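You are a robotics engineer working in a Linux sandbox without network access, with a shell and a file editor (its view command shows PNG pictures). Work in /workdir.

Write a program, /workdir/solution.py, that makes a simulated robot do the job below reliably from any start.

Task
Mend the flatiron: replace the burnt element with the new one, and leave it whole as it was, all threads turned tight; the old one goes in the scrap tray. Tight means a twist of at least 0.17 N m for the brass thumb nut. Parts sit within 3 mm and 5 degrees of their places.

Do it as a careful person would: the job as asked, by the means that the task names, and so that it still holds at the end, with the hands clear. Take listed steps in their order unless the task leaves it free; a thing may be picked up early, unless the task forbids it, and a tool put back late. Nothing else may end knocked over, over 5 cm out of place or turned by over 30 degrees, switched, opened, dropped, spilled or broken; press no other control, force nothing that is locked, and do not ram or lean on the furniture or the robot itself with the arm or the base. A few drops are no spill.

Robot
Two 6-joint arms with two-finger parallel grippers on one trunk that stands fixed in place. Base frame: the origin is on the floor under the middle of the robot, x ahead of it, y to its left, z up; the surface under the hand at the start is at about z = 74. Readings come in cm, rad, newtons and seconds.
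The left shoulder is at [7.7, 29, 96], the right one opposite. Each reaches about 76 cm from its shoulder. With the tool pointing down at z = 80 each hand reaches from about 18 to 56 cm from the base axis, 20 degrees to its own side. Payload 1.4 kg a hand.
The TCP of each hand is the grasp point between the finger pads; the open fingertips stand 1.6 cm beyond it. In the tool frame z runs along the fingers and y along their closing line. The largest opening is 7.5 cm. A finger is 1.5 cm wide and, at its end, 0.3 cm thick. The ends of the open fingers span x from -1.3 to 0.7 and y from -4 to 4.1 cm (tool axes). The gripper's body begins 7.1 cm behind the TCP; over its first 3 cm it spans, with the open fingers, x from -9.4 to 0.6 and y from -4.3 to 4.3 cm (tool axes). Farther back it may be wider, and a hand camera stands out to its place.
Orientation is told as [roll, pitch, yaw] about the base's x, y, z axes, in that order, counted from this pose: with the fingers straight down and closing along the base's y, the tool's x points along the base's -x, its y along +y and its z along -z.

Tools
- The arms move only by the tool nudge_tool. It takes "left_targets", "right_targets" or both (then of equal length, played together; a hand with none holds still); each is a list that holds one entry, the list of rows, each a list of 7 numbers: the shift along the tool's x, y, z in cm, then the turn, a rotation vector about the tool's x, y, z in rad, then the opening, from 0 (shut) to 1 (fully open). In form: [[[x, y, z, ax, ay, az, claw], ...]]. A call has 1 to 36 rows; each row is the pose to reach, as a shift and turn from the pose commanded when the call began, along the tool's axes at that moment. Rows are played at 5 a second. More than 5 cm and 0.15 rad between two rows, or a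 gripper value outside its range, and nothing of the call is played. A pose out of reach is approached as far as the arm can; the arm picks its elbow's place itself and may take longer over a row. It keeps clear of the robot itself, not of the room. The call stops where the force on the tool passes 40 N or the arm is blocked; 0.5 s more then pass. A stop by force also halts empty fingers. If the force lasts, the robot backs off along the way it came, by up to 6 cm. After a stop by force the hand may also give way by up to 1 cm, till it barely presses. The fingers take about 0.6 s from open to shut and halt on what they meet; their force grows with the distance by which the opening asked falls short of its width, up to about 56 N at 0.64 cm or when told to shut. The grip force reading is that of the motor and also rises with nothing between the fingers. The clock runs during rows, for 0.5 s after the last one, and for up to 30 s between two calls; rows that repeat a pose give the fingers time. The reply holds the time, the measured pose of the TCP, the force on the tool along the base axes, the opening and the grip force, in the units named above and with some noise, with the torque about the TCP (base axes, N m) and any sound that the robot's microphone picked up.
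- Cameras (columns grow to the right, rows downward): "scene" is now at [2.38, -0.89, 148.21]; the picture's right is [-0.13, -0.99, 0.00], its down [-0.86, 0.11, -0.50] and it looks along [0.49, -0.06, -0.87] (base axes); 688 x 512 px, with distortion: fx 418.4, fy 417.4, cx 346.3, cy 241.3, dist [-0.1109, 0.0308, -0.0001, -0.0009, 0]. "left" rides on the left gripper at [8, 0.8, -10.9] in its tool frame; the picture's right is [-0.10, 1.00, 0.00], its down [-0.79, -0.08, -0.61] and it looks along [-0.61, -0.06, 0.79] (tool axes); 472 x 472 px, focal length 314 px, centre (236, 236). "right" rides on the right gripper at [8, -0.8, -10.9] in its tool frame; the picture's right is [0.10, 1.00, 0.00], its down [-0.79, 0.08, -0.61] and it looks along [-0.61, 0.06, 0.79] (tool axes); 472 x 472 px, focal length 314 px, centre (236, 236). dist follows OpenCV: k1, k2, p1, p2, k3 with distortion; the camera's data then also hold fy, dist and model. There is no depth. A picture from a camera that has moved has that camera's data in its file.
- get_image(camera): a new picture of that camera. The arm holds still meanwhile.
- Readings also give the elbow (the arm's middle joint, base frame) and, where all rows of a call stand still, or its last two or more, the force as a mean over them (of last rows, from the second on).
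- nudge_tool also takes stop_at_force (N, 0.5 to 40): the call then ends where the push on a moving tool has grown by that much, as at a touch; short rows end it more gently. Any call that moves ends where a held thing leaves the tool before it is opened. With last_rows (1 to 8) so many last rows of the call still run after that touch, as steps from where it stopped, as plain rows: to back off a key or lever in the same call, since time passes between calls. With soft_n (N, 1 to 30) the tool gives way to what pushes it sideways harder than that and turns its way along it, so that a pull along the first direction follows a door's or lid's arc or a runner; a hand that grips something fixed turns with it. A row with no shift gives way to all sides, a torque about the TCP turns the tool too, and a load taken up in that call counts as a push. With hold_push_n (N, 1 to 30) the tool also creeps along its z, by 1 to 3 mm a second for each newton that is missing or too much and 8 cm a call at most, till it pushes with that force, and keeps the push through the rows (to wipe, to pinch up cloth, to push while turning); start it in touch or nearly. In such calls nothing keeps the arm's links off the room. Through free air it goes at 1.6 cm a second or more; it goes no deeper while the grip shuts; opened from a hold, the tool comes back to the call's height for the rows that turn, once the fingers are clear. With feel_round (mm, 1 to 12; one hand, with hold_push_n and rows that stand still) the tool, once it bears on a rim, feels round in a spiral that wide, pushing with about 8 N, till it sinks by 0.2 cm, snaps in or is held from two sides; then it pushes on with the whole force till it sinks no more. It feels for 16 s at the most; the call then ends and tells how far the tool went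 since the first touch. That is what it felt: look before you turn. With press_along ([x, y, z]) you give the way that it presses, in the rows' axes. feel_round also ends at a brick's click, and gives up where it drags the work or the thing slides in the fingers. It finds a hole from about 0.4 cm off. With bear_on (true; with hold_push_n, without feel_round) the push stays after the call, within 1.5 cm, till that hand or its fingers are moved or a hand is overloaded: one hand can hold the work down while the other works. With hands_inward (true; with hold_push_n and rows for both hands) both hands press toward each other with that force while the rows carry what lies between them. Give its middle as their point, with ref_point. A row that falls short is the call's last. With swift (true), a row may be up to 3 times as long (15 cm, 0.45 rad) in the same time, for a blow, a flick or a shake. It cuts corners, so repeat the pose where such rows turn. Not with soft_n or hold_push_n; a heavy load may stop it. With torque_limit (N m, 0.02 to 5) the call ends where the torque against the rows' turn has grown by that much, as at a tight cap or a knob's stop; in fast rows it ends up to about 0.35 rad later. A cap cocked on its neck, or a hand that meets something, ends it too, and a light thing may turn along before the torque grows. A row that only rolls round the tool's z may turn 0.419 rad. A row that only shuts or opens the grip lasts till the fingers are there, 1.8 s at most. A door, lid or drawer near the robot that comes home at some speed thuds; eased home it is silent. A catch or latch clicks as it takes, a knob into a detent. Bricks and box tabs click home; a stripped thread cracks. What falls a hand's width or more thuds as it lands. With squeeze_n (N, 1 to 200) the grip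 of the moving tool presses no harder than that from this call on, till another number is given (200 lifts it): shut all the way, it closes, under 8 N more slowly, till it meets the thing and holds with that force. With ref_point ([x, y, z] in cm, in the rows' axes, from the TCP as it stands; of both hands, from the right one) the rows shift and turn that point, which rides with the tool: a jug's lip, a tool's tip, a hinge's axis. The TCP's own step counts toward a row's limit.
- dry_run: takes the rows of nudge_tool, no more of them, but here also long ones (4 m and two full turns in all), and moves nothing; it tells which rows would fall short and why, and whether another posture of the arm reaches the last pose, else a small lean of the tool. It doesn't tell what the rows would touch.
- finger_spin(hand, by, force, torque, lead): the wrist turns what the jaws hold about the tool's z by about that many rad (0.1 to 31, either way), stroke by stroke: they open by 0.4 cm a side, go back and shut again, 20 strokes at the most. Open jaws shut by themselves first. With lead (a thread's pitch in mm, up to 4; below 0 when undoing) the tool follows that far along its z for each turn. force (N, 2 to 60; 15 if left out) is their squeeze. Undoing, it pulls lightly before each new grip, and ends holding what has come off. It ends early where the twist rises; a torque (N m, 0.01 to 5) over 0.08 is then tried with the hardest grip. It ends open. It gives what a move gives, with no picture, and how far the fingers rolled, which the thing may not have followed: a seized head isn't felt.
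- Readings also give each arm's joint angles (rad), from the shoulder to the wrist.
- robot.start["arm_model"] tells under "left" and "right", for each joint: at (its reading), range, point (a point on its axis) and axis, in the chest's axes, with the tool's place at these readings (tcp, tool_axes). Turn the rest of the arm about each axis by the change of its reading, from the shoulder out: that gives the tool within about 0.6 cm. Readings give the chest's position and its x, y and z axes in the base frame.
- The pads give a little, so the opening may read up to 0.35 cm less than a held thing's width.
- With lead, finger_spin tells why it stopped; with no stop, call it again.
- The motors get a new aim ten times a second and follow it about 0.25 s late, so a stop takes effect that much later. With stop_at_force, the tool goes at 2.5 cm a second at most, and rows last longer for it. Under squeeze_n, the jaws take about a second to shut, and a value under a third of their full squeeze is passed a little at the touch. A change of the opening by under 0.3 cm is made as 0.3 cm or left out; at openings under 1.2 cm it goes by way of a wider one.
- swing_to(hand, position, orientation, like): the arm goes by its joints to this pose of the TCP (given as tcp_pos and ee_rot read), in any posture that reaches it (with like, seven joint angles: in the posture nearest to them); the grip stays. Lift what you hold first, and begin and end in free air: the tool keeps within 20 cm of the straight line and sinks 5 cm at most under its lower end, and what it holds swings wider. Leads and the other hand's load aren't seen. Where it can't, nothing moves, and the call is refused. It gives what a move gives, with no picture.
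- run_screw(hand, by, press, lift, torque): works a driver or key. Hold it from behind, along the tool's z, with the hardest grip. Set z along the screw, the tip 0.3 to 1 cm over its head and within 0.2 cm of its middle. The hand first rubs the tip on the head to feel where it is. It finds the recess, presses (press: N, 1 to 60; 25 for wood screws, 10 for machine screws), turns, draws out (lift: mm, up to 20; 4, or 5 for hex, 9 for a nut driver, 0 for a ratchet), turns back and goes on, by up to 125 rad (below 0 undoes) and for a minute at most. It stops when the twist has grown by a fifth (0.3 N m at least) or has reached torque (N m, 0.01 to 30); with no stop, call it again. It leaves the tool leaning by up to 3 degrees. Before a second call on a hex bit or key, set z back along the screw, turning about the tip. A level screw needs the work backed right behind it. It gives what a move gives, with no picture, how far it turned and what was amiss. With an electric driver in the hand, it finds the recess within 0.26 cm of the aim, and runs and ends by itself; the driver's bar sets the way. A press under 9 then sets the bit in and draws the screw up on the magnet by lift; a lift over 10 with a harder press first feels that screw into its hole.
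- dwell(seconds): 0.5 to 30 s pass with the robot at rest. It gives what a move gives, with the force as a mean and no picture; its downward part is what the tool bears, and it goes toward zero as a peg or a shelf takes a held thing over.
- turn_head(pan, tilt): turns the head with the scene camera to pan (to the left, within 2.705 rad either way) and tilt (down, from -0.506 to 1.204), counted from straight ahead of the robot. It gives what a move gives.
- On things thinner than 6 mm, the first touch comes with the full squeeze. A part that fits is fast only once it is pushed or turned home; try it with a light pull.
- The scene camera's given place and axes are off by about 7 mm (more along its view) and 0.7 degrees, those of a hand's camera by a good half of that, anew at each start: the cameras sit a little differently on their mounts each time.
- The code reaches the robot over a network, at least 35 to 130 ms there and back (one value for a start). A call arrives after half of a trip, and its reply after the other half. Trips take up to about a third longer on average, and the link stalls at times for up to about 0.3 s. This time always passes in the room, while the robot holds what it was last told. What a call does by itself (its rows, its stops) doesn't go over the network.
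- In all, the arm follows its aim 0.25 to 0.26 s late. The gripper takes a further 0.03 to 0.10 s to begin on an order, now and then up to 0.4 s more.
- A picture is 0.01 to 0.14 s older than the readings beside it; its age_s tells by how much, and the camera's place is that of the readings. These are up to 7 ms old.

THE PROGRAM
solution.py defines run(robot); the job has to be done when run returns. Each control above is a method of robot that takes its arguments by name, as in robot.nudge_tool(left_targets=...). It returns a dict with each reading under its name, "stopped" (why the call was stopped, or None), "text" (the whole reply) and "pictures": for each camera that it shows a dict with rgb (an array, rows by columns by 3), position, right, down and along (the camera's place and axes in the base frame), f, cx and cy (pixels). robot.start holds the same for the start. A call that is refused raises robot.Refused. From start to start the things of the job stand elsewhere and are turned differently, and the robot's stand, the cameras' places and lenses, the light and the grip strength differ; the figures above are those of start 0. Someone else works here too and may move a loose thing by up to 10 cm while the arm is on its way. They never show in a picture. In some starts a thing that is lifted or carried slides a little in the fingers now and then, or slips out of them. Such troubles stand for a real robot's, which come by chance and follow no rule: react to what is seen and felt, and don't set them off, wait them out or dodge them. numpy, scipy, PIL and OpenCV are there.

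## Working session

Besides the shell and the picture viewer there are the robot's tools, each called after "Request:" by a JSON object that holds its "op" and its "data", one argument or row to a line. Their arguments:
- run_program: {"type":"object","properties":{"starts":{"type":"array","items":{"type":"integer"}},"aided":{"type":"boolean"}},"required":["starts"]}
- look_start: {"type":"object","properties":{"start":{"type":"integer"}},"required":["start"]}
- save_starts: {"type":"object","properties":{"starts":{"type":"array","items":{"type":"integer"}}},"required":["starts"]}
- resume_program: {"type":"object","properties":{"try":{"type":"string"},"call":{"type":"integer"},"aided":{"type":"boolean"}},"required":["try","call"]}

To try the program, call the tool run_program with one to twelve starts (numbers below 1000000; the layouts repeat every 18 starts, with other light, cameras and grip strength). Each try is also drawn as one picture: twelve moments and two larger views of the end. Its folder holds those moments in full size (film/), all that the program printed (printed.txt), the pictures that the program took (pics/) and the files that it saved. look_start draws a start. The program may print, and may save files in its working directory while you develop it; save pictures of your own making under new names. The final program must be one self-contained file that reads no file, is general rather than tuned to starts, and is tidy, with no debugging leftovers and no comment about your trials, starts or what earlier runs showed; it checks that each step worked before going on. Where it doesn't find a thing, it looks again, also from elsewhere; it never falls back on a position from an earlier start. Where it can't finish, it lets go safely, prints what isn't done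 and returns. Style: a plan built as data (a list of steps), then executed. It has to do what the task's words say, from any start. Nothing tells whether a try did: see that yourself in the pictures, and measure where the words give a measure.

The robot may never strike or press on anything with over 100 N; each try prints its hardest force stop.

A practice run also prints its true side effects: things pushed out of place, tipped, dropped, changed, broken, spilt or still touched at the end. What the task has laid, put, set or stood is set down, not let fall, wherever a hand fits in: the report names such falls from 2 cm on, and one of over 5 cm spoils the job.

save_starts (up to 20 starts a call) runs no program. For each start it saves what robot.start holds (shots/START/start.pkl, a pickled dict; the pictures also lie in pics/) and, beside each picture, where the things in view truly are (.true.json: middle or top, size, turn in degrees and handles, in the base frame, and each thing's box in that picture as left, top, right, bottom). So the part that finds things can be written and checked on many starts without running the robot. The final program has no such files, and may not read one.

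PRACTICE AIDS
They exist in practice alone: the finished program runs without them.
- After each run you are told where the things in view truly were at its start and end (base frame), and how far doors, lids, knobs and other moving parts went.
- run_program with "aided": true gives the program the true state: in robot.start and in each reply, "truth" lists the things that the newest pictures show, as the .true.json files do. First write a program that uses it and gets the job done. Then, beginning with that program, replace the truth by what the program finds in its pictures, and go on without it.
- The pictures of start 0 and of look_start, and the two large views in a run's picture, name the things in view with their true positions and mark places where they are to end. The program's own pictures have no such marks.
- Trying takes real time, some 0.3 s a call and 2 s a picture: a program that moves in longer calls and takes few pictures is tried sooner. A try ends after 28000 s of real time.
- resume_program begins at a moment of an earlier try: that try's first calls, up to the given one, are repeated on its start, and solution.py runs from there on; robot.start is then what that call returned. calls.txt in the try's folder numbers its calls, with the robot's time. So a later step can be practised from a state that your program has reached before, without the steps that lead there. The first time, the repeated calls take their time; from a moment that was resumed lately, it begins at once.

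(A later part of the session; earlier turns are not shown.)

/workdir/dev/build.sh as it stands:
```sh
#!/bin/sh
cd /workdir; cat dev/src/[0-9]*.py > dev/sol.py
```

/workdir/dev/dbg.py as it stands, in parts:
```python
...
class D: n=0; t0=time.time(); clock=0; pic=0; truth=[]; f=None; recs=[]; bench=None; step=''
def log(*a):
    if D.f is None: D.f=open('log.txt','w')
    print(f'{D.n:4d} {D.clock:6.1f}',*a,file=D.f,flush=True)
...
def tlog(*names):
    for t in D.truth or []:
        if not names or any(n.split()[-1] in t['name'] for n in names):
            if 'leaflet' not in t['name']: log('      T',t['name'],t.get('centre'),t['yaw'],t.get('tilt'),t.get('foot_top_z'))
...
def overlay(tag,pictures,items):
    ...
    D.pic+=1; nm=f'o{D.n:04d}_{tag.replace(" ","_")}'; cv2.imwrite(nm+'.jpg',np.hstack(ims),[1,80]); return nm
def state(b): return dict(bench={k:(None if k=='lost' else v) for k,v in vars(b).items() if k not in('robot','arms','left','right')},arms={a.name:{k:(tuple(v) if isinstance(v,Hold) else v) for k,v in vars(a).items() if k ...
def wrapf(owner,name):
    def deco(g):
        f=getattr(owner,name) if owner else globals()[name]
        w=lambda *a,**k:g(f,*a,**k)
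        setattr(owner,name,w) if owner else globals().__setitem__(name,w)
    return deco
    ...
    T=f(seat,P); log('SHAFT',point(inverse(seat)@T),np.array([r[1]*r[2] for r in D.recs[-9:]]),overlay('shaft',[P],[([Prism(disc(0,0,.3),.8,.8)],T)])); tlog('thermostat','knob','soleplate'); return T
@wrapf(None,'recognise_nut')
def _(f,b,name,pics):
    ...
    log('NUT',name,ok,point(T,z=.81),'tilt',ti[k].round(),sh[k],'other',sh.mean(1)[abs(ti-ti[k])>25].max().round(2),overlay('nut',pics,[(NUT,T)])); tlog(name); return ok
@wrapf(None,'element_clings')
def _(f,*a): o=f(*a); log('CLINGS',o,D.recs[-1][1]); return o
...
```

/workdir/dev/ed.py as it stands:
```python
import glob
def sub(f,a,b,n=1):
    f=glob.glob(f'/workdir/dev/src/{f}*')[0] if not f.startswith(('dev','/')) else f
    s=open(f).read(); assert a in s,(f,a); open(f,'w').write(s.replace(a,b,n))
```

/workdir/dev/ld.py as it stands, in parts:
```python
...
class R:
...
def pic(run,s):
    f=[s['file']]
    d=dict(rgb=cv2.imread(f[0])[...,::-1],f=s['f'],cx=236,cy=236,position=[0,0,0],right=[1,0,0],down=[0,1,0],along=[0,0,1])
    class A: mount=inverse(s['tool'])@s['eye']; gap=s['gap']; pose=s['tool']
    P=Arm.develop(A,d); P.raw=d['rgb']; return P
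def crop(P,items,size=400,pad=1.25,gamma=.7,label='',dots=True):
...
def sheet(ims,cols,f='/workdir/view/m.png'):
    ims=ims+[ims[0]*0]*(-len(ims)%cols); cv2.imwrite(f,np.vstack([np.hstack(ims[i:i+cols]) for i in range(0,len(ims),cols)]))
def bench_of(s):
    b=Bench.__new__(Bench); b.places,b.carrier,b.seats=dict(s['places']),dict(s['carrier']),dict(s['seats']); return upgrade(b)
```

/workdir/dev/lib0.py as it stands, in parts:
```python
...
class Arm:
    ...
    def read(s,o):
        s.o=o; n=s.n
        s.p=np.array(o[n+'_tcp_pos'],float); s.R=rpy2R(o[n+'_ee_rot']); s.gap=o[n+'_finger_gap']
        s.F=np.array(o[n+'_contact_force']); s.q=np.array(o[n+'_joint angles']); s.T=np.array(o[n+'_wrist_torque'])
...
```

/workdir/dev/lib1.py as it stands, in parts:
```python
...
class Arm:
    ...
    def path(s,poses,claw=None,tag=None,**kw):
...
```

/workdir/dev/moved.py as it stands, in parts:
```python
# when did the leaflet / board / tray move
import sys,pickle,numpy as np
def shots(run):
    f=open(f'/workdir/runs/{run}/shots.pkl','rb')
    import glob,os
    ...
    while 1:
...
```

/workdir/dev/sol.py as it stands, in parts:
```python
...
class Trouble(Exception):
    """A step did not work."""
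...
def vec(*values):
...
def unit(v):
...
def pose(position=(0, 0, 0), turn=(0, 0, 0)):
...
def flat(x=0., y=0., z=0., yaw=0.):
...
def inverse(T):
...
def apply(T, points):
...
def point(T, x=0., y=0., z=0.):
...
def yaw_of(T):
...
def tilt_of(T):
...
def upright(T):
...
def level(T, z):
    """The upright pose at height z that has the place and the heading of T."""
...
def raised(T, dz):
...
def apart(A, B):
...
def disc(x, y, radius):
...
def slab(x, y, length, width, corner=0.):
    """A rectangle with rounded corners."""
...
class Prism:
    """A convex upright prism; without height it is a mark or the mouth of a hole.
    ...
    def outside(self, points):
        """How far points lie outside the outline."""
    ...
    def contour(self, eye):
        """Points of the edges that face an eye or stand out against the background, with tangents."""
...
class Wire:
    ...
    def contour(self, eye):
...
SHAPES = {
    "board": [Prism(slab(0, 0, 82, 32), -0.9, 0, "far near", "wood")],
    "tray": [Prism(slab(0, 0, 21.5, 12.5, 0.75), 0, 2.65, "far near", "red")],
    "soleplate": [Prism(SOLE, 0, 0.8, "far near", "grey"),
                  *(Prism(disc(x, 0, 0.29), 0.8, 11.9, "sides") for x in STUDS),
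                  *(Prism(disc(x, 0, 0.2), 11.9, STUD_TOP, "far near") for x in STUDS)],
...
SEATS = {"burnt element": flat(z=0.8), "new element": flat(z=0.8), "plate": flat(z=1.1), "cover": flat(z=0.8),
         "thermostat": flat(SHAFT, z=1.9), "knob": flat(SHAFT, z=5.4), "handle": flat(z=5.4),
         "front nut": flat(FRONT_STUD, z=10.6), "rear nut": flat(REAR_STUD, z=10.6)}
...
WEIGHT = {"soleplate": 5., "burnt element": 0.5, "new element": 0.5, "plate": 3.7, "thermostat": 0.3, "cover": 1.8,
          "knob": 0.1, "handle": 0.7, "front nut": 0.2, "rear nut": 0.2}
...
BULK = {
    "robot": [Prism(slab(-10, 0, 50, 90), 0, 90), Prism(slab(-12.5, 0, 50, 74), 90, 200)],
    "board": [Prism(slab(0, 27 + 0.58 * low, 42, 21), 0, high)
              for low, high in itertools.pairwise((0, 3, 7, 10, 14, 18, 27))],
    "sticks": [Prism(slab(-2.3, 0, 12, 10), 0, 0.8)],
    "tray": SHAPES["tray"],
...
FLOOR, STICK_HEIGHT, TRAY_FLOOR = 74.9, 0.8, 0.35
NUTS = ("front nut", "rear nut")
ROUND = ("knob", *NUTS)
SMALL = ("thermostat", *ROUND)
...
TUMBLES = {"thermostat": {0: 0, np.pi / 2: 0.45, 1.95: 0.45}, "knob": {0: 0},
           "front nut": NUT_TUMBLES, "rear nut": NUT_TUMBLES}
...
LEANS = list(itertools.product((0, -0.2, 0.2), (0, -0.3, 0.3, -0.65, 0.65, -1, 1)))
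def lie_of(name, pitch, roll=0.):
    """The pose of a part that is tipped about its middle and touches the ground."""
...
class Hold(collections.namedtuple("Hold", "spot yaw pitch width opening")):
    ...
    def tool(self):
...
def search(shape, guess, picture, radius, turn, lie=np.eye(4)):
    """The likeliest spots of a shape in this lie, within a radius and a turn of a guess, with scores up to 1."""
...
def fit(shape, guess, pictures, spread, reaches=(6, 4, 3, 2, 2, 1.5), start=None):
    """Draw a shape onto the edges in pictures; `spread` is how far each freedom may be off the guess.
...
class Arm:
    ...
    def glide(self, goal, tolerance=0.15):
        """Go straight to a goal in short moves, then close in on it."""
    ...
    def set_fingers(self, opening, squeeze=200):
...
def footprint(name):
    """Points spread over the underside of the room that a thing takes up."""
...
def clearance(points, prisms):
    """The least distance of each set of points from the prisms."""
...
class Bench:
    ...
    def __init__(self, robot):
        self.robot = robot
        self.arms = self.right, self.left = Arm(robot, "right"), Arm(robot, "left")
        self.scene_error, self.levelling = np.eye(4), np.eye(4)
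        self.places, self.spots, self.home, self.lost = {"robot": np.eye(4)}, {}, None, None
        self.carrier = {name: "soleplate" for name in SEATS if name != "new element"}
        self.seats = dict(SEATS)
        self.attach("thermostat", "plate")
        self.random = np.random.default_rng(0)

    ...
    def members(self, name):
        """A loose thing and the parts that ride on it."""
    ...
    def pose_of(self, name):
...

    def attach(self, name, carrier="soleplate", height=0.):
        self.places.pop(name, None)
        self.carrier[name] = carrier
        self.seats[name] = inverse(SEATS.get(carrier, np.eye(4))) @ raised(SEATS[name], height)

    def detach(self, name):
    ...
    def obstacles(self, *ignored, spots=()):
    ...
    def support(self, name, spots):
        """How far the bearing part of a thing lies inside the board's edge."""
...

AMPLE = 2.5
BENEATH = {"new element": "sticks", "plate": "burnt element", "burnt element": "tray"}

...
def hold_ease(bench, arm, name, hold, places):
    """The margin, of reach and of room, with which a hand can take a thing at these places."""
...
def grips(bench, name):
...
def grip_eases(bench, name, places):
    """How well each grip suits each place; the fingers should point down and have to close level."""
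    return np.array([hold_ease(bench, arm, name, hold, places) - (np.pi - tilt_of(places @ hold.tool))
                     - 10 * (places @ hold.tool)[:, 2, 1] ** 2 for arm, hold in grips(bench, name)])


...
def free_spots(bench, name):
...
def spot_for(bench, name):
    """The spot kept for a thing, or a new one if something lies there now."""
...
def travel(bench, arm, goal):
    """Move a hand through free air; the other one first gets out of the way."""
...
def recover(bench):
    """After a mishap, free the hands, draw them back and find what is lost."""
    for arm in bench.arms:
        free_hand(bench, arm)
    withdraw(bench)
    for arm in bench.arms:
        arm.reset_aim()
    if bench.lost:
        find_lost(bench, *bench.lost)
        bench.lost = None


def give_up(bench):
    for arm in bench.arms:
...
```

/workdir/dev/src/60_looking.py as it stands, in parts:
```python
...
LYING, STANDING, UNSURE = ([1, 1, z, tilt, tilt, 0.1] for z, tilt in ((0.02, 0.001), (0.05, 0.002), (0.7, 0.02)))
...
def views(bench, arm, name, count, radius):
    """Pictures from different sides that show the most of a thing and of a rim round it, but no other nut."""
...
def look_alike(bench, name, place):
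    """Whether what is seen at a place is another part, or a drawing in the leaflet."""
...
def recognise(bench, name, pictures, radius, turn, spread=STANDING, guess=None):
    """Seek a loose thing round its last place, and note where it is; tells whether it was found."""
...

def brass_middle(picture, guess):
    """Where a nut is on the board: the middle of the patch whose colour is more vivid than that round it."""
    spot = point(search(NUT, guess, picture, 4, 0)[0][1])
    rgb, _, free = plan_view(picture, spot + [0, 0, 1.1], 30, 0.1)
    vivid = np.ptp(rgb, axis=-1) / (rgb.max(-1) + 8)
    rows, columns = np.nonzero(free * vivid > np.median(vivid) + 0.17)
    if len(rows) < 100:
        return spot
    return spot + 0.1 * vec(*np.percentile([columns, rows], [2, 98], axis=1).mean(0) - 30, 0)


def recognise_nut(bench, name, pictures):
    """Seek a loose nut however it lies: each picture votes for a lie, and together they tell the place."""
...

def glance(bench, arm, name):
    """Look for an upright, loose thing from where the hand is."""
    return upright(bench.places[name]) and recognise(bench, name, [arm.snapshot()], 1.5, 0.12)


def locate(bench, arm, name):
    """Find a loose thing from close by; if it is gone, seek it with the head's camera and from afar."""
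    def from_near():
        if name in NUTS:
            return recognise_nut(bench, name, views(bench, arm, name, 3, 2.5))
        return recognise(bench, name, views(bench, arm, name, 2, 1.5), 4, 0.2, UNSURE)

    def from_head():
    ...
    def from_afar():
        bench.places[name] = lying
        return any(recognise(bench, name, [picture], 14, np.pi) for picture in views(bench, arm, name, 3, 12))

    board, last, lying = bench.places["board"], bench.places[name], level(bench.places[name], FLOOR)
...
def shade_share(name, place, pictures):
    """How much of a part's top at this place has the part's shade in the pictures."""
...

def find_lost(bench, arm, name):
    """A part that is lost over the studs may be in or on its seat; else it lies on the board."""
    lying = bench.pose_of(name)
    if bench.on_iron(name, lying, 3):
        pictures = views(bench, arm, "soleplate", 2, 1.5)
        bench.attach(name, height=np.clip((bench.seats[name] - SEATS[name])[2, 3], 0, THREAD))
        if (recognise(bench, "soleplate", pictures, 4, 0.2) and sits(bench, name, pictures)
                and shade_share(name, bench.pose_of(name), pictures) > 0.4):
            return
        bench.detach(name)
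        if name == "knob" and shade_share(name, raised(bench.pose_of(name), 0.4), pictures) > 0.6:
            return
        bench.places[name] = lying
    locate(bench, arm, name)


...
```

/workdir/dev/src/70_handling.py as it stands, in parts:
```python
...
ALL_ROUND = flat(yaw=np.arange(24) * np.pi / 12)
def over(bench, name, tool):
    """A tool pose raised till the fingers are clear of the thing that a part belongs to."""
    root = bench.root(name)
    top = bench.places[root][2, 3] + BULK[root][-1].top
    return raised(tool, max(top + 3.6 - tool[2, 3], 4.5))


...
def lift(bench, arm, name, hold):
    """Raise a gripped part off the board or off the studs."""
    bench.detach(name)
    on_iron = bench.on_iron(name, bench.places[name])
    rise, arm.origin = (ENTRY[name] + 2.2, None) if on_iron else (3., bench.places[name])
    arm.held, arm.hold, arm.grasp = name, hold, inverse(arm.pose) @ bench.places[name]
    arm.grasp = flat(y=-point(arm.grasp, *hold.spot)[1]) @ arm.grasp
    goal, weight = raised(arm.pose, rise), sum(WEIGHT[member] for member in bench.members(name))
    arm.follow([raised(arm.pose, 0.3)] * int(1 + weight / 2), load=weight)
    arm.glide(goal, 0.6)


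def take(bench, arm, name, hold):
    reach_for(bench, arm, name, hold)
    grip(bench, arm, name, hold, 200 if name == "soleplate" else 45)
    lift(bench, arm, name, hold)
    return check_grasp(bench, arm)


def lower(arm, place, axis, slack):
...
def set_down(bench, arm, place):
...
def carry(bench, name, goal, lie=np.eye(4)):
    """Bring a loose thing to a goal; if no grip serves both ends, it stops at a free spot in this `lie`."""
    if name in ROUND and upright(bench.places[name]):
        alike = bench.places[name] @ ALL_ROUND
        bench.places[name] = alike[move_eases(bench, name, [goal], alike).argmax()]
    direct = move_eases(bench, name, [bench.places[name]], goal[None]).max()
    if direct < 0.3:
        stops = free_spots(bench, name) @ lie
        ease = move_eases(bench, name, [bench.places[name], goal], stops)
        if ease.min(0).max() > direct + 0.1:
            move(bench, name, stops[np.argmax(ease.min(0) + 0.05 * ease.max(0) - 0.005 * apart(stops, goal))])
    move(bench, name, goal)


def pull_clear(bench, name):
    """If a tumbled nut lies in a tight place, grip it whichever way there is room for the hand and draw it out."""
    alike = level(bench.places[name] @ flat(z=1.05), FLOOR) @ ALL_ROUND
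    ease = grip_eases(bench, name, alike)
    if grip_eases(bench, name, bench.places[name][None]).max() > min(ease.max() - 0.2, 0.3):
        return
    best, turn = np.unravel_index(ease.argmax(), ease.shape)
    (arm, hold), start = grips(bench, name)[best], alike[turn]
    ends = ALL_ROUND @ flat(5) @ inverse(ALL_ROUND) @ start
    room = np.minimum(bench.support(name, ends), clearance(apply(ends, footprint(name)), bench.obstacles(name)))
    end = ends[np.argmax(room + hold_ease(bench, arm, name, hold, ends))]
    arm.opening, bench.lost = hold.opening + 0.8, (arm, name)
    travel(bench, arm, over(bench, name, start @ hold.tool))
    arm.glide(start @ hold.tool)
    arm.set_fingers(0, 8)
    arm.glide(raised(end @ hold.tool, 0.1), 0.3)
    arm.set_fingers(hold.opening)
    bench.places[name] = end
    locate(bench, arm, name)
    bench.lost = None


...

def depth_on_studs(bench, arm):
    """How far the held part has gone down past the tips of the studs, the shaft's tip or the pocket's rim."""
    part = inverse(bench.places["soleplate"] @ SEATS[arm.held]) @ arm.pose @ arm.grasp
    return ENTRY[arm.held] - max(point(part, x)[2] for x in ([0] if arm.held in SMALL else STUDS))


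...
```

View /workdir/view/m.png

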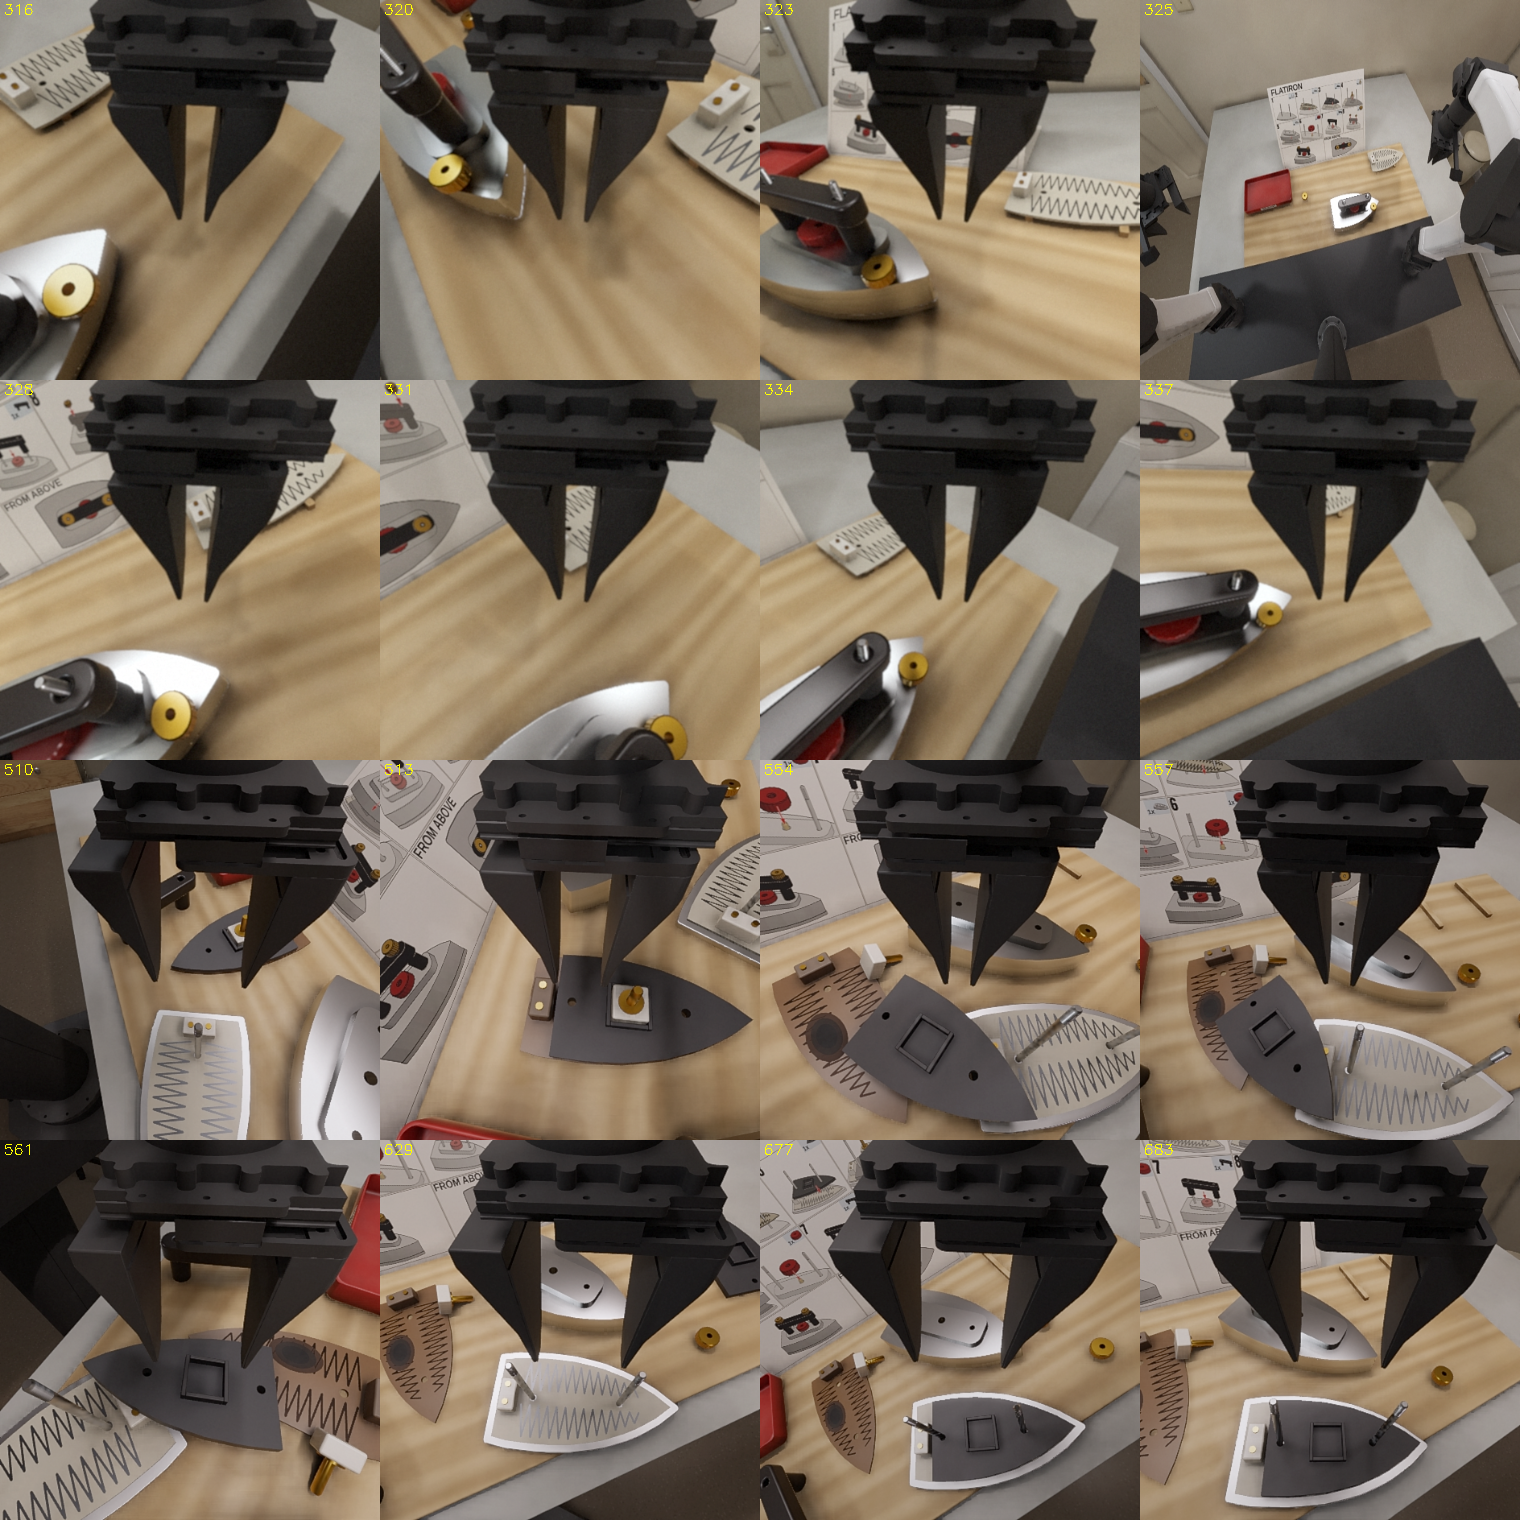

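```bash
cd /workdir; python - <<'E'
import sys; sys.path.insert(0,'/workdir/dev')
from ed import sub
sub('30','''        points, tangents = (apply(turned, column) for column in contour(shape, eye))
''','''        points, tangents = contour(shape, eye)
        points, tangents = apply(turned, points), tangents @ turned[:3, :3].T
''')
E
sh dev/build.sh; cd dev; time python t50.py | tail -8
```

```text
[0.47 0.44 0.43] [0.39 0.45 0.4 ] [ 54.81 -17.    76.06] 168.0
[0.41 0.32 0.29] [0.68 0.74 0.6 ] [ 55.76 -16.15  75.56] -89.0
[0.67 0.55 0.53] [0.77 0.7  0.64] [ 55.53 -15.88  75.87] -96.0
[0.74 0.59 0.56] [0.81 0.79 0.59] [ 55.52 -15.79  75.69] -95.0
[0.76 0.64 0.59] [0.96 0.57 0.5 ] [ 55.58 -15.98  75.81] -93.0
[0.73 0.66 0.5 ] [0.92 0.51 0.88] [ 55.8  -16.02  75.95] -97.0
[0.61 0.45 0.44] [0.95 0.57 0.56] [ 55.78 -16.14  76.05] -93.0
[0.6  0.55 0.55] [0.72 0.88 0.78] [ 55.85 -15.89  75.97] -85.0
real	0m5.649s
user	0m5.727s
sys	0m0.124s
```

View /workdir/view/m.png

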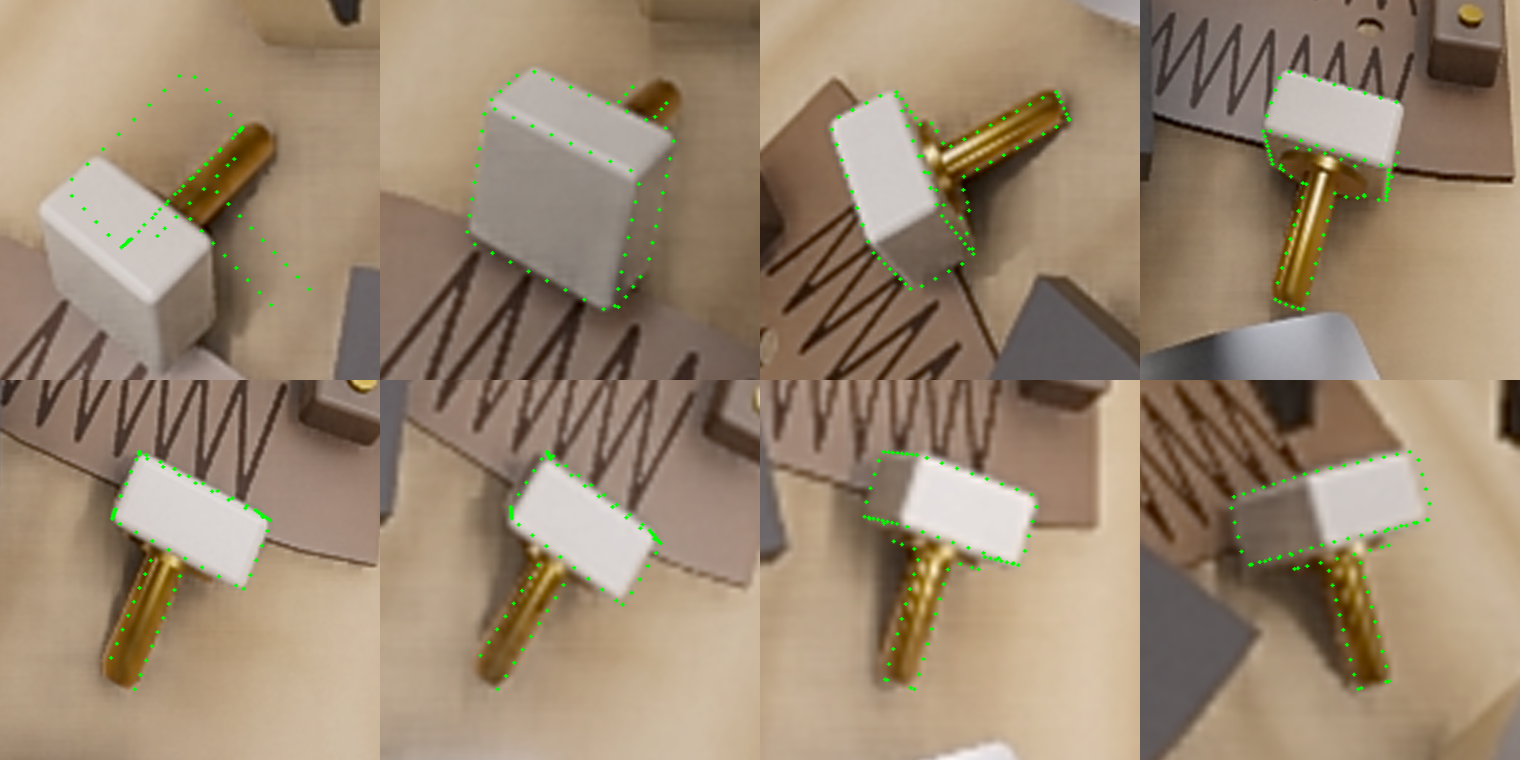

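```bash
cd /workdir; python - <<'E'
import sys; sys.path.insert(0,'/workdir/dev')
from ed import sub
sub('25','''    "thermostat": [Prism(disc(0, 0, 1.0), 1.4, 1.7, "far foot", "brass"), Prism(disc(0, 0, 0.38), 1.7, 4.3, ""),
                   Prism(slab(0, 0, 2.8, 2.8), 0, 1.4, "far near")],''','''    "thermostat": [Prism(disc(0, 0, 1.0), 1.4, 1.7, "far foot", "brass"), Prism(disc(0, 0, 0.36), 1.7, 4.3, "sides"),
                   Prism(slab(0, 0, 2.8, 2.8), 0, 1.4)],''')
sub('30','''    cell = max(size / 45, 0.08, np.linalg.norm(''','''    cell = max(size / 45, radius / 200, 0.08, np.linalg.norm(''')
E
cat > dev/rf.py <<'E'
from ld import *
import time
WIDE=(16,12,8,6,4,3,2)
def grounds(bench,name):
    cover=bench.pose_of("cover")
    near=name in SMALL and SHAPES["cover"][0].outside(point(inverse(cover)@bench.places[name]))<6
    return [FLOOR]+[cover[2,3]+prism.top for prism in SHAPES["cover"][:2]]*int(near)
def fallen(bench,name,pictures,radius=5,top=12,verbose=True):
    shape,guess=bench.shape(name),bench.places[name]
    if name in SMALL:
        lies=[lie_of(name,t) for t in TUMBLES[name]]; spread=[.3,.3,.3,.01,.01,.01]
    else:
        lies=[lie_of(name,*l) for l in LEANS]; spread=[1,1,1,.15,.15,.1]
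    C=[]; t0=time.time()
    for g,lie,P in itertools.product(grounds(bench,name),lies,pictures):
        sym=name in ROUND and abs(lie[2,2])>.99
        turn=0 if sym else np.pi if name in SMALL else .8
        C+=[(s,T@lie,g) for s,T in search(shape,level(guess,g),P,radius,turn,lie)[:2]]
    t1=time.time(); C.sort(key=lambda c:-c[0]); R=[]
    for s,T,g in C[:top]:
        J=fit(shape,T,pictures,spread,WIDE)
        F=[fit(shape,J[0],[P],[.15,.15,.15,.01,.01,.01],(6,4,3,2)) for P in pictures]
        sh=np.array([f[1] for f in F]); v=np.array([f[2] for f in F])
        R.append(((sh*v).sum()/max(v.sum(),.5*len(v)),s,J[1],J[0],sh,v,g,tilt_of(T)))
    R.sort(key=lambda r:-r[0])
    if verbose:
        seen=[]
        for r in R:
            key=point(r[3],z=1)
            if any(np.linalg.norm(key-k)<.4 and abs(tilt_of(r[3])-t)<.1 for k,t in seen): continue
            seen.append((key,tilt_of(r[3]))); print(f'  {name} vote {r[0]:.2f} search {r[1]:.2f} joint {r[2]:.2f}',point(r[3],z=max(p.top for p in SHAPES[name])/2),f'g{r[6]-FLOOR:.1f} lie {np.degrees(r[7]):.0f} tilt {np.degrees(tilt_of(r[3])):.0f} yaw {np.degrees(yaw_of(r[3])):.0f}',r[4],r[5],f'{t1-t0:.0f}+{time.time()-t1:.0f}s')
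            if len(seen)==2: break
    return R[0]
E
cat > dev/t51.py <<'E'
from rf import *
run='031_start151'; S=list(shots(run)); r2='032_start146'; S2=list(shots(r2)); ims=[]
def case(run,S,name,ks,place=None,**k):
    b=bench_of(S[ks[0]]); Ps=[pic(run,S[i]) for i in ks]
    if place is not None: b.places[name]=place
    b.carrier.pop('thermostat',None); print(name,ks); r=fallen(b,name,Ps,**k); ims.append(crop(Ps[0],[(b.shape(name),r[3])],380,1.5,label=name))
case(run,S,'thermostat',[4,5,6]); case(run,S,'thermostat',[6,7,8])
case(run,S,'thermostat',[0,1,2],flat(44,-14,FLOOR))
case(run,S,'front nut',[4,5,6],flat(55,-16,FLOOR))
case(run,S,'front nut',[12,13,14]); case(run,S,'rear nut',[15,16,17]); case(run,S,'knob',[20,21,22])
case(r2,S2,'rear nut',[0,1,2]); case(r2,S2,'rear nut',[3,4,5])
case(run,S,'plate',[0,1]); case(run,S,'cover',[18,19]); case(run,S,'handle',[23,24])
sheet(ims,4)
E
sh dev/build.sh; cd dev; time python t51.py
```

```text
thermostat [4, 5, 6]
  thermostat vote 0.85 search 0.66 joint 0.84 [ 55.53 -15.96  75.96] g0.0 lie 112 tilt 111 yaw 84 [0.94 0.81 0.81] [1. 1. 1.] 17+0s
  thermostat vote 0.53 search 0.51 joint 0.34 [ 55.37 -16.44  76.15] g0.0 lie 90 tilt 91 yaw 87 [0.6  0.4  0.57] [1. 1. 1.] 17+0s
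thermostat [6, 7, 8]
  thermostat vote 0.87 search 0.78 joint 0.81 [ 55.54 -15.98  75.92] g0.0 lie 112 tilt 112 yaw 87 [0.8  0.85 0.96] [1. 1. 1.] 17+1s
  thermostat vote 0.55 search 0.60 joint 0.45 [ 55.54 -16.1   75.61] g0.0 lie 90 tilt 90 yaw 85 [0.53 0.47 0.66] [1. 1. 1.] 17+1s
thermostat [0, 1, 2]
  thermostat vote 0.46 search 0.40 joint 0.37 [ 44.92 -14.55  78.69] g0.0 lie 0 tilt 0 yaw -69 [0.53 0.47 0.38] [1. 1. 1.] 5+1s
  thermostat vote 0.46 search 0.39 joint 0.39 [ 44.27 -13.06  76.46] g0.0 lie 112 tilt 112 yaw -72 [0.5  0.6  0.27] [1. 1. 1.] 5+1s
front nut [4, 5, 6]
  front nut vote 0.50 search 0.56 joint 0.51 [ 55.74 -16.98  76.16] g0.0 lie 90 tilt 90 yaw 21 [0.49 0.47 0.55] [1. 1. 1.] 9+1s
  front nut vote 0.35 search 0.55 joint 0.32 [ 53.99 -16.65  80.95] g4.6 lie 90 tilt 90 yaw 161 [0.41 0.29 0.37] [1. 1. 1.] 9+1s
front nut [12, 13, 14]
  front nut vote 0.95 search 0.90 joint 0.86 [ 37.68 -42.94  75.79] g0.0 lie 0 tilt 0 yaw -27 [0.95 0.96 0.94] [1. 1. 1.] 3+1s
  front nut vote 0.63 search 0.76 joint 0.53 [ 37.64 -43.38  76.04] g0.0 lie 40 tilt 40 yaw 87 [0.44 0.54 0.92] [1. 1. 1.] 3+1s
rear nut [15, 16, 17]
  rear nut vote 0.97 search 0.95 joint 0.85 [ 45.38 -40.16  75.73] g0.0 lie 0 tilt 0 yaw -140 [1.   0.96 0.96] [1. 1. 1.] 10+1s
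  rear nut vote 0.53 search 0.62 joint 0.48 [ 45.73 -39.78  75.99] g0.0 lie 40 tilt 40 yaw -126 [0.54 0.42 0.62] [1. 1. 1.] 10+1s
knob [20, 21, 22]
  knob vote 0.94 search 0.88 joint 0.90 [35.49  7.08 75.45] g0.0 lie 0 tilt 0 yaw 169 [0.88 0.94 1.  ] [1. 1. 1.] 0+0s
  knob vote 0.26 search 0.30 joint 0.20 [34.95  7.58 75.36] g0.0 lie 0 tilt 0 yaw 169 [0.2  0.3  0.28] [1. 1. 1.] 0+0s
rear nut [0, 1, 2]
  rear nut vote 0.66 search 0.79 joint 0.63 [ 25.44 -23.87  80.02] g4.2 lie 0 tilt 0 yaw -24 [0.81 0.4  0.77] [1. 1. 1.] 9+0s
  rear nut vote 0.49 search 0.59 joint 0.31 [ 25.99 -23.71  79.77] g4.2 lie 90 tilt 90 yaw -171 [0.42 0.42 0.62] [1. 1. 1.] 9+0s
rear nut [3, 4, 5]
  rear nut vote 0.90 search 0.64 joint 0.47 [ 25.46 -23.92  79.93] g4.2 lie 0 tilt 0 yaw -24 [0.88 0.9  0.91] [1. 1. 1.] 10+0s
  rear nut vote 0.54 search 0.72 joint 0.48 [ 25.44 -23.8   80.3 ] g4.2 lie 40 tilt 40 yaw -71 [0.61 0.43 0.59] [1. 1. 1.] 10+0s
plate [0, 1]
  plate vote 0.97 search 0.65 joint 0.86 [ 43.95 -15.01  77.61] g0.0 lie 21 tilt 12 yaw -160 [0.98 0.95] [1. 1.] 28+1s
  plate vote 0.71 search 0.65 joint 0.63 [ 43.87 -15.04  78.05] g0.0 lie 21 tilt 14 yaw -160 [0.8  0.61] [1. 1.] 28+1s
cover [18, 19]
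  cover vote 0.87 search 0.58 joint 0.87 [ 51.2  -29.32  77.2 ] g0.0 lie 0 tilt 0 yaw -144 [0.87 0.87] [1.   0.98] 28+1s
  cover vote 0.32 search 0.53 joint 0.27 [ 52.07 -28.24  77.56] g0.0 lie 11 tilt 3 yaw -149 [0.34 0.31] [1.   0.99] 28+1s
handle [23, 24]
  handle vote 0.96 search 0.79 joint 0.96 [40.08 -2.21 77.43] g0.0 lie 0 tilt 1 yaw -162 [0.94 0.99] [1. 1.] 24+1s
  handle vote 0.58 search 0.73 joint 0.56 [39.89 -1.11 78.11] g0.0 lie 58 tilt 51 yaw -162 [0.61 0.56] [1. 1.] 24+1s
real	2m45.727s
user	2m44.802s
sys	0m1.019s
```

```bash
cd /workdir; cat > /tmp/e2.py <<'E'
import sys,re; sys.path.insert(0,'/workdir/dev')
from ed import sub
sub('30','max(size / 45, radius / 200, 0.08,','max(size / 45, 0.08,')
f='/workdir/dev/src/60_looking.py'; s=open(f).read()
a=s.index('def brass_middle'); b=s.index('def glance')
s=s[:a]+'''def vote(shape, guess, pictures, spread):
    """Fit a shape to all pictures at once; each then tells by itself how well that pose suits it."""
    T = fit(shape, guess, pictures, spread, (16, 12, 8, 6, 4, 3, 2))[0]
    shares, in_view = np.transpose([fit(shape, T, [picture], np.repeat([0.15, 0.01], 3), (6, 4, 3, 2))[1:]
                                    for picture in pictures])
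    return shares @ in_view / max(in_view.sum(), len(pictures) / 2), T


def recognise_fallen(bench, name, pictures, radius, enough=0.62):
    """Seek a part however it lies, first on the board and then at the heights of the other things."""
    shape, trials = bench.shape(name), []
    if name in SMALL:
        lies, spread = [lie_of(name, tilt) for tilt in TUMBLES[name]], np.repeat([0.3, 0.01], 3)
    else:
        lies, spread = [lie_of(name, *lean) for lean in LEANS], np.repeat([1, 0.15], 3)
    for ground in FLOOR + np.arange(6):
        found = []
        for lie, picture in itertools.product(lies, pictures):
            turn = np.pi if name in SMALL and abs(lie[2, 2]) < 0.99 else 0 if name in ROUND else np.pi / 4
            found += [(score, T @ lie) for score, T
                      in search(shape, level(bench.places[name], ground), picture, radius, turn, lie)[:2]]
        for _, guess in sorted(found, key=lambda entry: -entry[0])[:12]:
            share, T = vote(shape, guess, pictures, spread)
            trials.append((share - 0.2 * look_alike(bench, name, T), T))
        share, T = max(trials, key=lambda trial: trial[0])
        if share > 0.75:
            break
    if share > enough:
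        bench.places[name] = T
    return share > enough


'''+s[b:]
open(f,'w').write(s)
sub('60','''        if name in NUTS:
            return recognise_nut(bench, name, views(bench, arm, name, 3, 2.5))
        return recognise(bench, name, views(bench, arm, name, 2, 1.5), 4, 0.2, UNSURE)
''','''        if name in SMALL:
            return recognise_fallen(bench, name, views(bench, arm, name, 3, 2.5), 5)
        pictures = views(bench, arm, name, 2, 1.5)
        may_lean = name in SEATS and (bench.lost or tilt_of(last) > 0.05)
        return may_lean and recognise_fallen(bench, name, pictures, 8) or recognise(bench, name, pictures, 4, 0.2, UNSURE)
''')
sub('60','''        return any(recognise(bench, name, [picture], 14, np.pi) for picture in views(bench, arm, name, 3, 12))
''','''        pictures = views(bench, arm, name, 3, 12)
        if name in SMALL:
            return recognise_fallen(bench, name, pictures, 14, 0.4)
        return any(recognise(bench, name, [picture], 14, np.pi) for picture in pictures)
''')
# ---- bench
sub('50','''    def attach(self, name, carrier="soleplate", height=0.):
        self.places.pop(name, None)
        self.carrier[name] = carrier
''','''    def weight(self, name):
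        return sum(WEIGHT[member] for member in self.members(name))

    def attach(self, name, carrier=None, height=0.):
        self.places.pop(name, None)
        self.carrier[name] = carrier = carrier or ("plate" if name == "thermostat" else "soleplate")
''')
sub('50','''        self.attach("thermostat", "plate")
''','''        self.attach("thermostat")
        self.failed_grips = collections.Counter()
''')
sub('50','''    """How well each grip suits each place; the fingers should point down and have to close level."""
    return np.array([hold_ease(bench, arm, name, hold, places) - (np.pi - tilt_of(places @ hold.tool))
                     - 10 * (places @ hold.tool)[:, 2, 1] ** 2 for arm, hold in grips(bench, name)])
''','''    """How well each grip suits each place: the fingers should point down and close level, a load be near."""
    eases = []
    for arm, hold in grips(bench, name):
        tools = places @ hold.tool
        strain = np.maximum(bench.weight(name) * apart(tools, arm.base) / MOST_MOMENT - 1, 0)
        eases.append(hold_ease(bench, arm, name, hold, places) - (np.pi - tilt_of(tools)) - 10 * tools[:, 2, 1] ** 2
                     - 15 * strain - 0.4 * bench.failed_grips[name, arm, hold.yaw])
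    return np.array(eases)
''')
sub('50','AMPLE = 2.5\n','AMPLE, MOST_MOMENT = 2.5, 600\n')
# ---- handling
sub('70','''    """A tool pose raised till the fingers are clear of the thing that a part belongs to."""
    root = bench.root(name)
    top = bench.places[root][2, 3] + BULK[root][-1].top
    return raised(tool, max(top + 3.6 - tool[2, 3], 4.5))
''','''    """A tool pose raised, along the pads, till the fingers are clear of the thing that a part belongs to."""
    root = bench.root(name)
    top = bench.places[root][2, 3] + BULK[root][-1].top
    return pose(max(top + 3.6 - tool[2, 3], 4.5) * unit(vec(0, 0, 1) - tool[2, 1] * tool[:3, 1])) @ tool
''')
sub('70','''    goal, weight = raised(arm.pose, rise), sum(WEIGHT[member] for member in bench.members(name))
''','''    goal, weight = raised(arm.pose, rise), bench.weight(name)
''')
sub('70','''    take(bench, arm, name, hold)
    set_down(bench, arm, place)
    if name in NUTS or not glance(bench, arm, name):
        locate(bench, arm, name)
    if apart(bench.places[name], place) > 1.5 or not upright(inverse(place) @ bench.places[name]):
        raise Trouble(f"the {name} isn't as it was put")
''','''    bench.failed_grips[name, arm, hold.yaw] += 1
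    take(bench, arm, name, hold)
    set_down(bench, arm, place)
    if name in NUTS or not glance(bench, arm, name):
        locate(bench, arm, name)
    if apart(bench.places[name], place) > 1.5 or tilt_of(bench.places[name]) > tilt_of(place) + 0.35:
        raise Trouble(f"the {name} isn't as it was put")
    bench.failed_grips.clear()
''')
sub('70','    if name in ROUND and upright(bench.places[name]):\n        alike','    if name in NUTS and upright(bench.places[name]):\n        alike')
f='/workdir/dev/src/70_handling.py'; s=open(f).read()
a=s.index('def pull_clear'); b=s.index('def depth_on_studs')
s=s[:a]+'''def tumble_of(bench, name):
    return min(TUMBLES[name], key=lambda tilt: abs(tilt - tilt_of(bench.places[name])))


def pull_clear(bench, name):
    """If a tumbled part lies in a tight place, grip it whichever way there is room for the hand and draw it out."""
    ground = bench.places[name] @ inverse(lie_of(name, tumble_of(bench, name)))
    alike = level(ground, ground[2, 3]) @ ALL_ROUND
    ease = grip_eases(bench, name, alike)
    if grip_eases(bench, name, bench.places[name][None]).max() > min(ease.max() - 0.2, 0.3):
        return
    best, turn = np.unravel_index(ease.argmax(), ease.shape)
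    (arm, hold), start = grips(bench, name)[best], alike[turn]
    height = max(start[2, 3] - FLOOR, 0)
    ends = raised(start @ ALL_ROUND @ flat(5 + height) @ inverse(ALL_ROUND), -height)
    room = np.minimum(bench.support(name, ends), clearance(apply(ends, footprint(name)), bench.obstacles(name)))
    end = ends[np.argmax(room + hold_ease(bench, arm, name, hold, ends))]
    arm.opening, bench.lost = hold.opening + 0.8, (arm, name)
    travel(bench, arm, over(bench, name, start @ hold.tool))
    arm.glide(start @ hold.tool)
    arm.set_fingers(0, 8)
    for rise in (height + 0.1, 0.1):
        arm.glide(raised(end @ hold.tool, rise), 0.3)
    arm.set_fingers(hold.opening + 0.8)
    bench.places[name] = end
    locate(bench, arm, name)
    bench.lost = None


def lay_aside(bench, name):
    """Bring a loose part to its spot. One that has tumbled is first turned upright, from one lie to the next."""
    if name in SMALL and not upright(bench.places[name]):
        pull_clear(bench, name)
    while name in SMALL and not upright(bench.places[name]):
        tilt, spots = tumble_of(bench, name), free_spots(bench, name)
        now, then = lie_of(name, tilt), lie_of(name, TUMBLES[name][tilt])
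        ease = np.minimum(grip_eases(bench, name, spots @ now), grip_eases(bench, name, spots @ then)).max(0)
        carry(bench, name, spots[np.argmax(ease - 0.02 * apart(spots, spot_for(bench, name)))] @ then, now)
        if tumble_of(bench, name) == tilt:
            raise Trouble(f"the {name} has fallen back")
    carry(bench, name, spot_for(bench, name))


'''+s[b:]
open(f,'w').write(s)
sub('80','''    if bench.lost:
        find_lost(bench, *bench.lost)
        bench.lost = None


def give_up''','''    while bench.lost:
        arm, name = bench.lost
        find_lost(bench, arm, name)
        bench.lost = None
        if bench.carrier.get("thermostat") == name and pocket_empty(bench, arm):
            bench.detach("thermostat")
            bench.lost = arm, "thermostat"
        if name == "thermostat" and name in bench.places:
            lay_aside(bench, name)


def give_up''')
sub('60','''def find_lost(''','''def pocket_empty(bench, arm):
    """Whether the thermostat has jumped out of the plate."""
    return shade_share("thermostat", bench.pose_of("thermostat"), views(bench, arm, bench.root("plate"), 2, 1.5)) < 0.2


def find_lost(''')
f='/workdir/dev/dbg.py'; s=open(f).read()
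a=s.index("@wrapf(None,'recognise_nut')"); b=s.index("@wrapf(None,'element_clings')")
s=s[:a]+'''@wrapf(None,'vote')
def _(f,*a): o=f(*a); D.votes.append(o); return o
D.votes=[]
@wrapf(None,'recognise_fallen')
def _(f,b,name,pics,*a):
    D.votes=[]; t=time.process_time(); ok=f(b,name,pics,*a); V=sorted(D.votes,key=lambda v:-v[0]); T=b.places[name] if ok else V[0][1]
    q=[v for v,U in V if U is T][0]; other=max([0]+[v for v,U in V if apart(U,T)>.7 or abs(tilt_of(U)-tilt_of(T))>.2])
    log('FALLEN',name,ok,a,point(T,z=max(p.top for p in SHAPES[name])/2),f'tilt {np.degrees(tilt_of(T)):.0f} vote {q:.2f} other {other:.2f} n{len(V)} {time.process_time()-t:.0f}s',overlay('fallen '+name,pics,[(b.shape(name),T)])); tlog(name); return ok
@wrapf(None,'shade_share')
def _(f,name,*a): o=f(name,*a); log('SHADE',name,round(o,2)); return o
'''+s[b:]
s=s.replace("{k:(None if k=='lost' else v) for k,v in vars(b).items() if k not in('robot','arms','left','right')}","{k:(None if k=='lost' else v) for k,v in vars(b).items() if k not in('robot','arms','left','right','failed_grips')}")
open(f,'w').write(s)
E
python /tmp/e2.py; sh dev/build.sh; python dev/lint.py; grep -n "NUT_LIES\|recognise_nut" dev/src/* dev/t8.py dev/mock.sh; cat dev/mock.sh; cat dev/t8.py
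```

```text
long 1193 122
unused local contour eye
unused local hides eye
unused attr left
undefined set() lines 1925
dev/t8.py:30:    sol.recognise_nut=sol.recognise=lambda *a,**k:True; sol.sits=lambda *a:True; sol.check_grasp=lambda b,a:a.photograph(); sol.fit=lambda s,g,*a:(g,1,1)
#!/bin/sh
cd /workdir; sh dev/build.sh; export OMP_NUM_THREADS=1; python dev/t8.py 0 1 2 3 4 5 6 7 8 > /tmp/m1 2>&1 & python dev/t8.py 9 10 11 12 13 14 15 16 17 > /tmp/m2 2>&1; wait; cat /tmp/m1 /tmp/m2 | sed 's/\(fron\|rear\):r[-0-9./]* *//g' | cut -c1-200
# kinematic mock: planner and logic only
import sys,json,pickle,time; sys.path.insert(0,'dev')
import sol; from sol import *
np.set_printoptions(precision=1,suppress=True,linewidth=200)
def truth(s):
    t={}
    for c in('left','right','scene'):
        for th in json.load(open(f'shots/{s}/pics/000_{c}.true.json'))['things']: t[th['name']]=th
    t.setdefault('scrap tray',dict(centre=[70.3,2.2],yaw=-138))
    return {k:flat(*t[n]['centre'][:2],z,np.radians(t[n]['yaw'])) for k,n,z in[('board','iron repair board',74.9),('soleplate','soleplate',74.9),('tray','scrap tray',74.9),('new element','new element',75.7),('sticks','new element',74.9)]}
class Mock:
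    class Refused(Exception): pass
    def __init__(s,n): s.start=pickle.load(open(f'shots/{n}/start.pkl','rb')); s.t=0; s.calls=0; s.o=dict(s.start); s.T={a:downward(*s.start[a+'_tcp_pos'],*s.start[a+'_ee_rot'][::-1]) for a in('left','right')}
    def swing_to(s,**k): return s.o
    def nudge_tool(s,**k):
        a='left' if 'left_targets' in k else 'right'; rows=np.array(k[a+'_targets'][0]); P=pose(np.vstack([[0,0,0],rows[:,:3]]),np.vstack([[0,0,0],rows[:,3:6]]))
        d=np.array([step_between(A,B) for A,B in zip(P,P[1:])]); m=3 if k.get('swift') else 1
        if np.linalg.norm(d[:,:3],axis=1).max()>5*m or np.linalg.norm(d[:,3:],axis=1).max()>.15*m: raise RuntimeError(f'long row {np.linalg.norm(d[:,:3],axis=1)} {np.linalg.norm(d[:,3:],axis=1)*100}')
        s.T[a]=s.T[a]@P[-1]; s.t+=.6+.2*len(rows); s.calls+=1
        s.o[a+'_tcp_pos']=s.T[a][:3,3]; s.o[a+'_ee_rot']=Rotation.from_matrix(s.T[a][:3,:3]@np.diag([-1,1,-1])).as_euler('xyz'); s.o[a+'_finger_gap']=max(rows[-1,6]*7.5,2.4); s.o[a+'_wrist_torque']=[0,0,.8]
        return s.o
Arm.sag=lambda a,m:0*m
lo=sol.lay_out; LM=[]
def lay(b,c,x): o=lo(b,c,x); LM.append(o[0]); lay.n=[len(v) for v in c.values()]; return o
sol.lay_out=lay
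def main(n):
    LM.clear()
    r=Mock(n); b=Bench(r); b.places.update(truth(n)); b.home=b.places['soleplate']; out=[]
    Arm.photograph=lambda a:a.develop(a.robot.start['pictures'][a.name])
    sol.recognise_nut=sol.recognise=lambda *a,**k:True; sol.sits=lambda *a:True; sol.check_grasp=lambda b,a:a.photograph(); sol.fit=lambda s,g,*a:(g,1,1)
    def grip(b,a,name,h,sq=0):
        a.set_fingers(0)
        if h not in HOLDS[name][:1] or name=='soleplate' or a.name=='left': out.append(f'{name[:4]}:{a.name[0]}{h.yaw:.1f}/{h.pitch}')
    sol.grip=grip; sol.feel_tip=lambda b,a,s:touch_tips(a,s,.7); sol.element_clings=lambda *a:True; sol.lower=lambda a,p,x,s:a.glide(p@inverse(a.grasp))
    for title,f,*args in PLAN:
        t=time.time()
        try:
            if f in(find_things,measure_things): continue
            if f is calibrate_arms:
                for a in b.arms: g=a.given_mount; tour(b,a); a.given_mount=g
                locate(b,b.right,'soleplate'); locate(b,b.right,'new element'); continue
            f(b,*args)
            if f is arrange: out.append(f'arr {time.time()-t:.0f}s {len(LM)} {max(LM):.1f} {lay.n[:4]} iron {b.spots["soleplate"][:2,3]} {np.degrees(yaw_of(b.spots["soleplate"])):.0f}'); pickle.dump((b.places,b.spots),open(f'/tmp/lay{n}.pkl','wb'))
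        except Trouble as e: out.append(f'!! {title}: {e}'); break
    print(n,round(r.t),r.calls,' '.join(out),flush=True)
if __name__=='__main__':
    for n in sys.argv[1:]: main(int(n))
```

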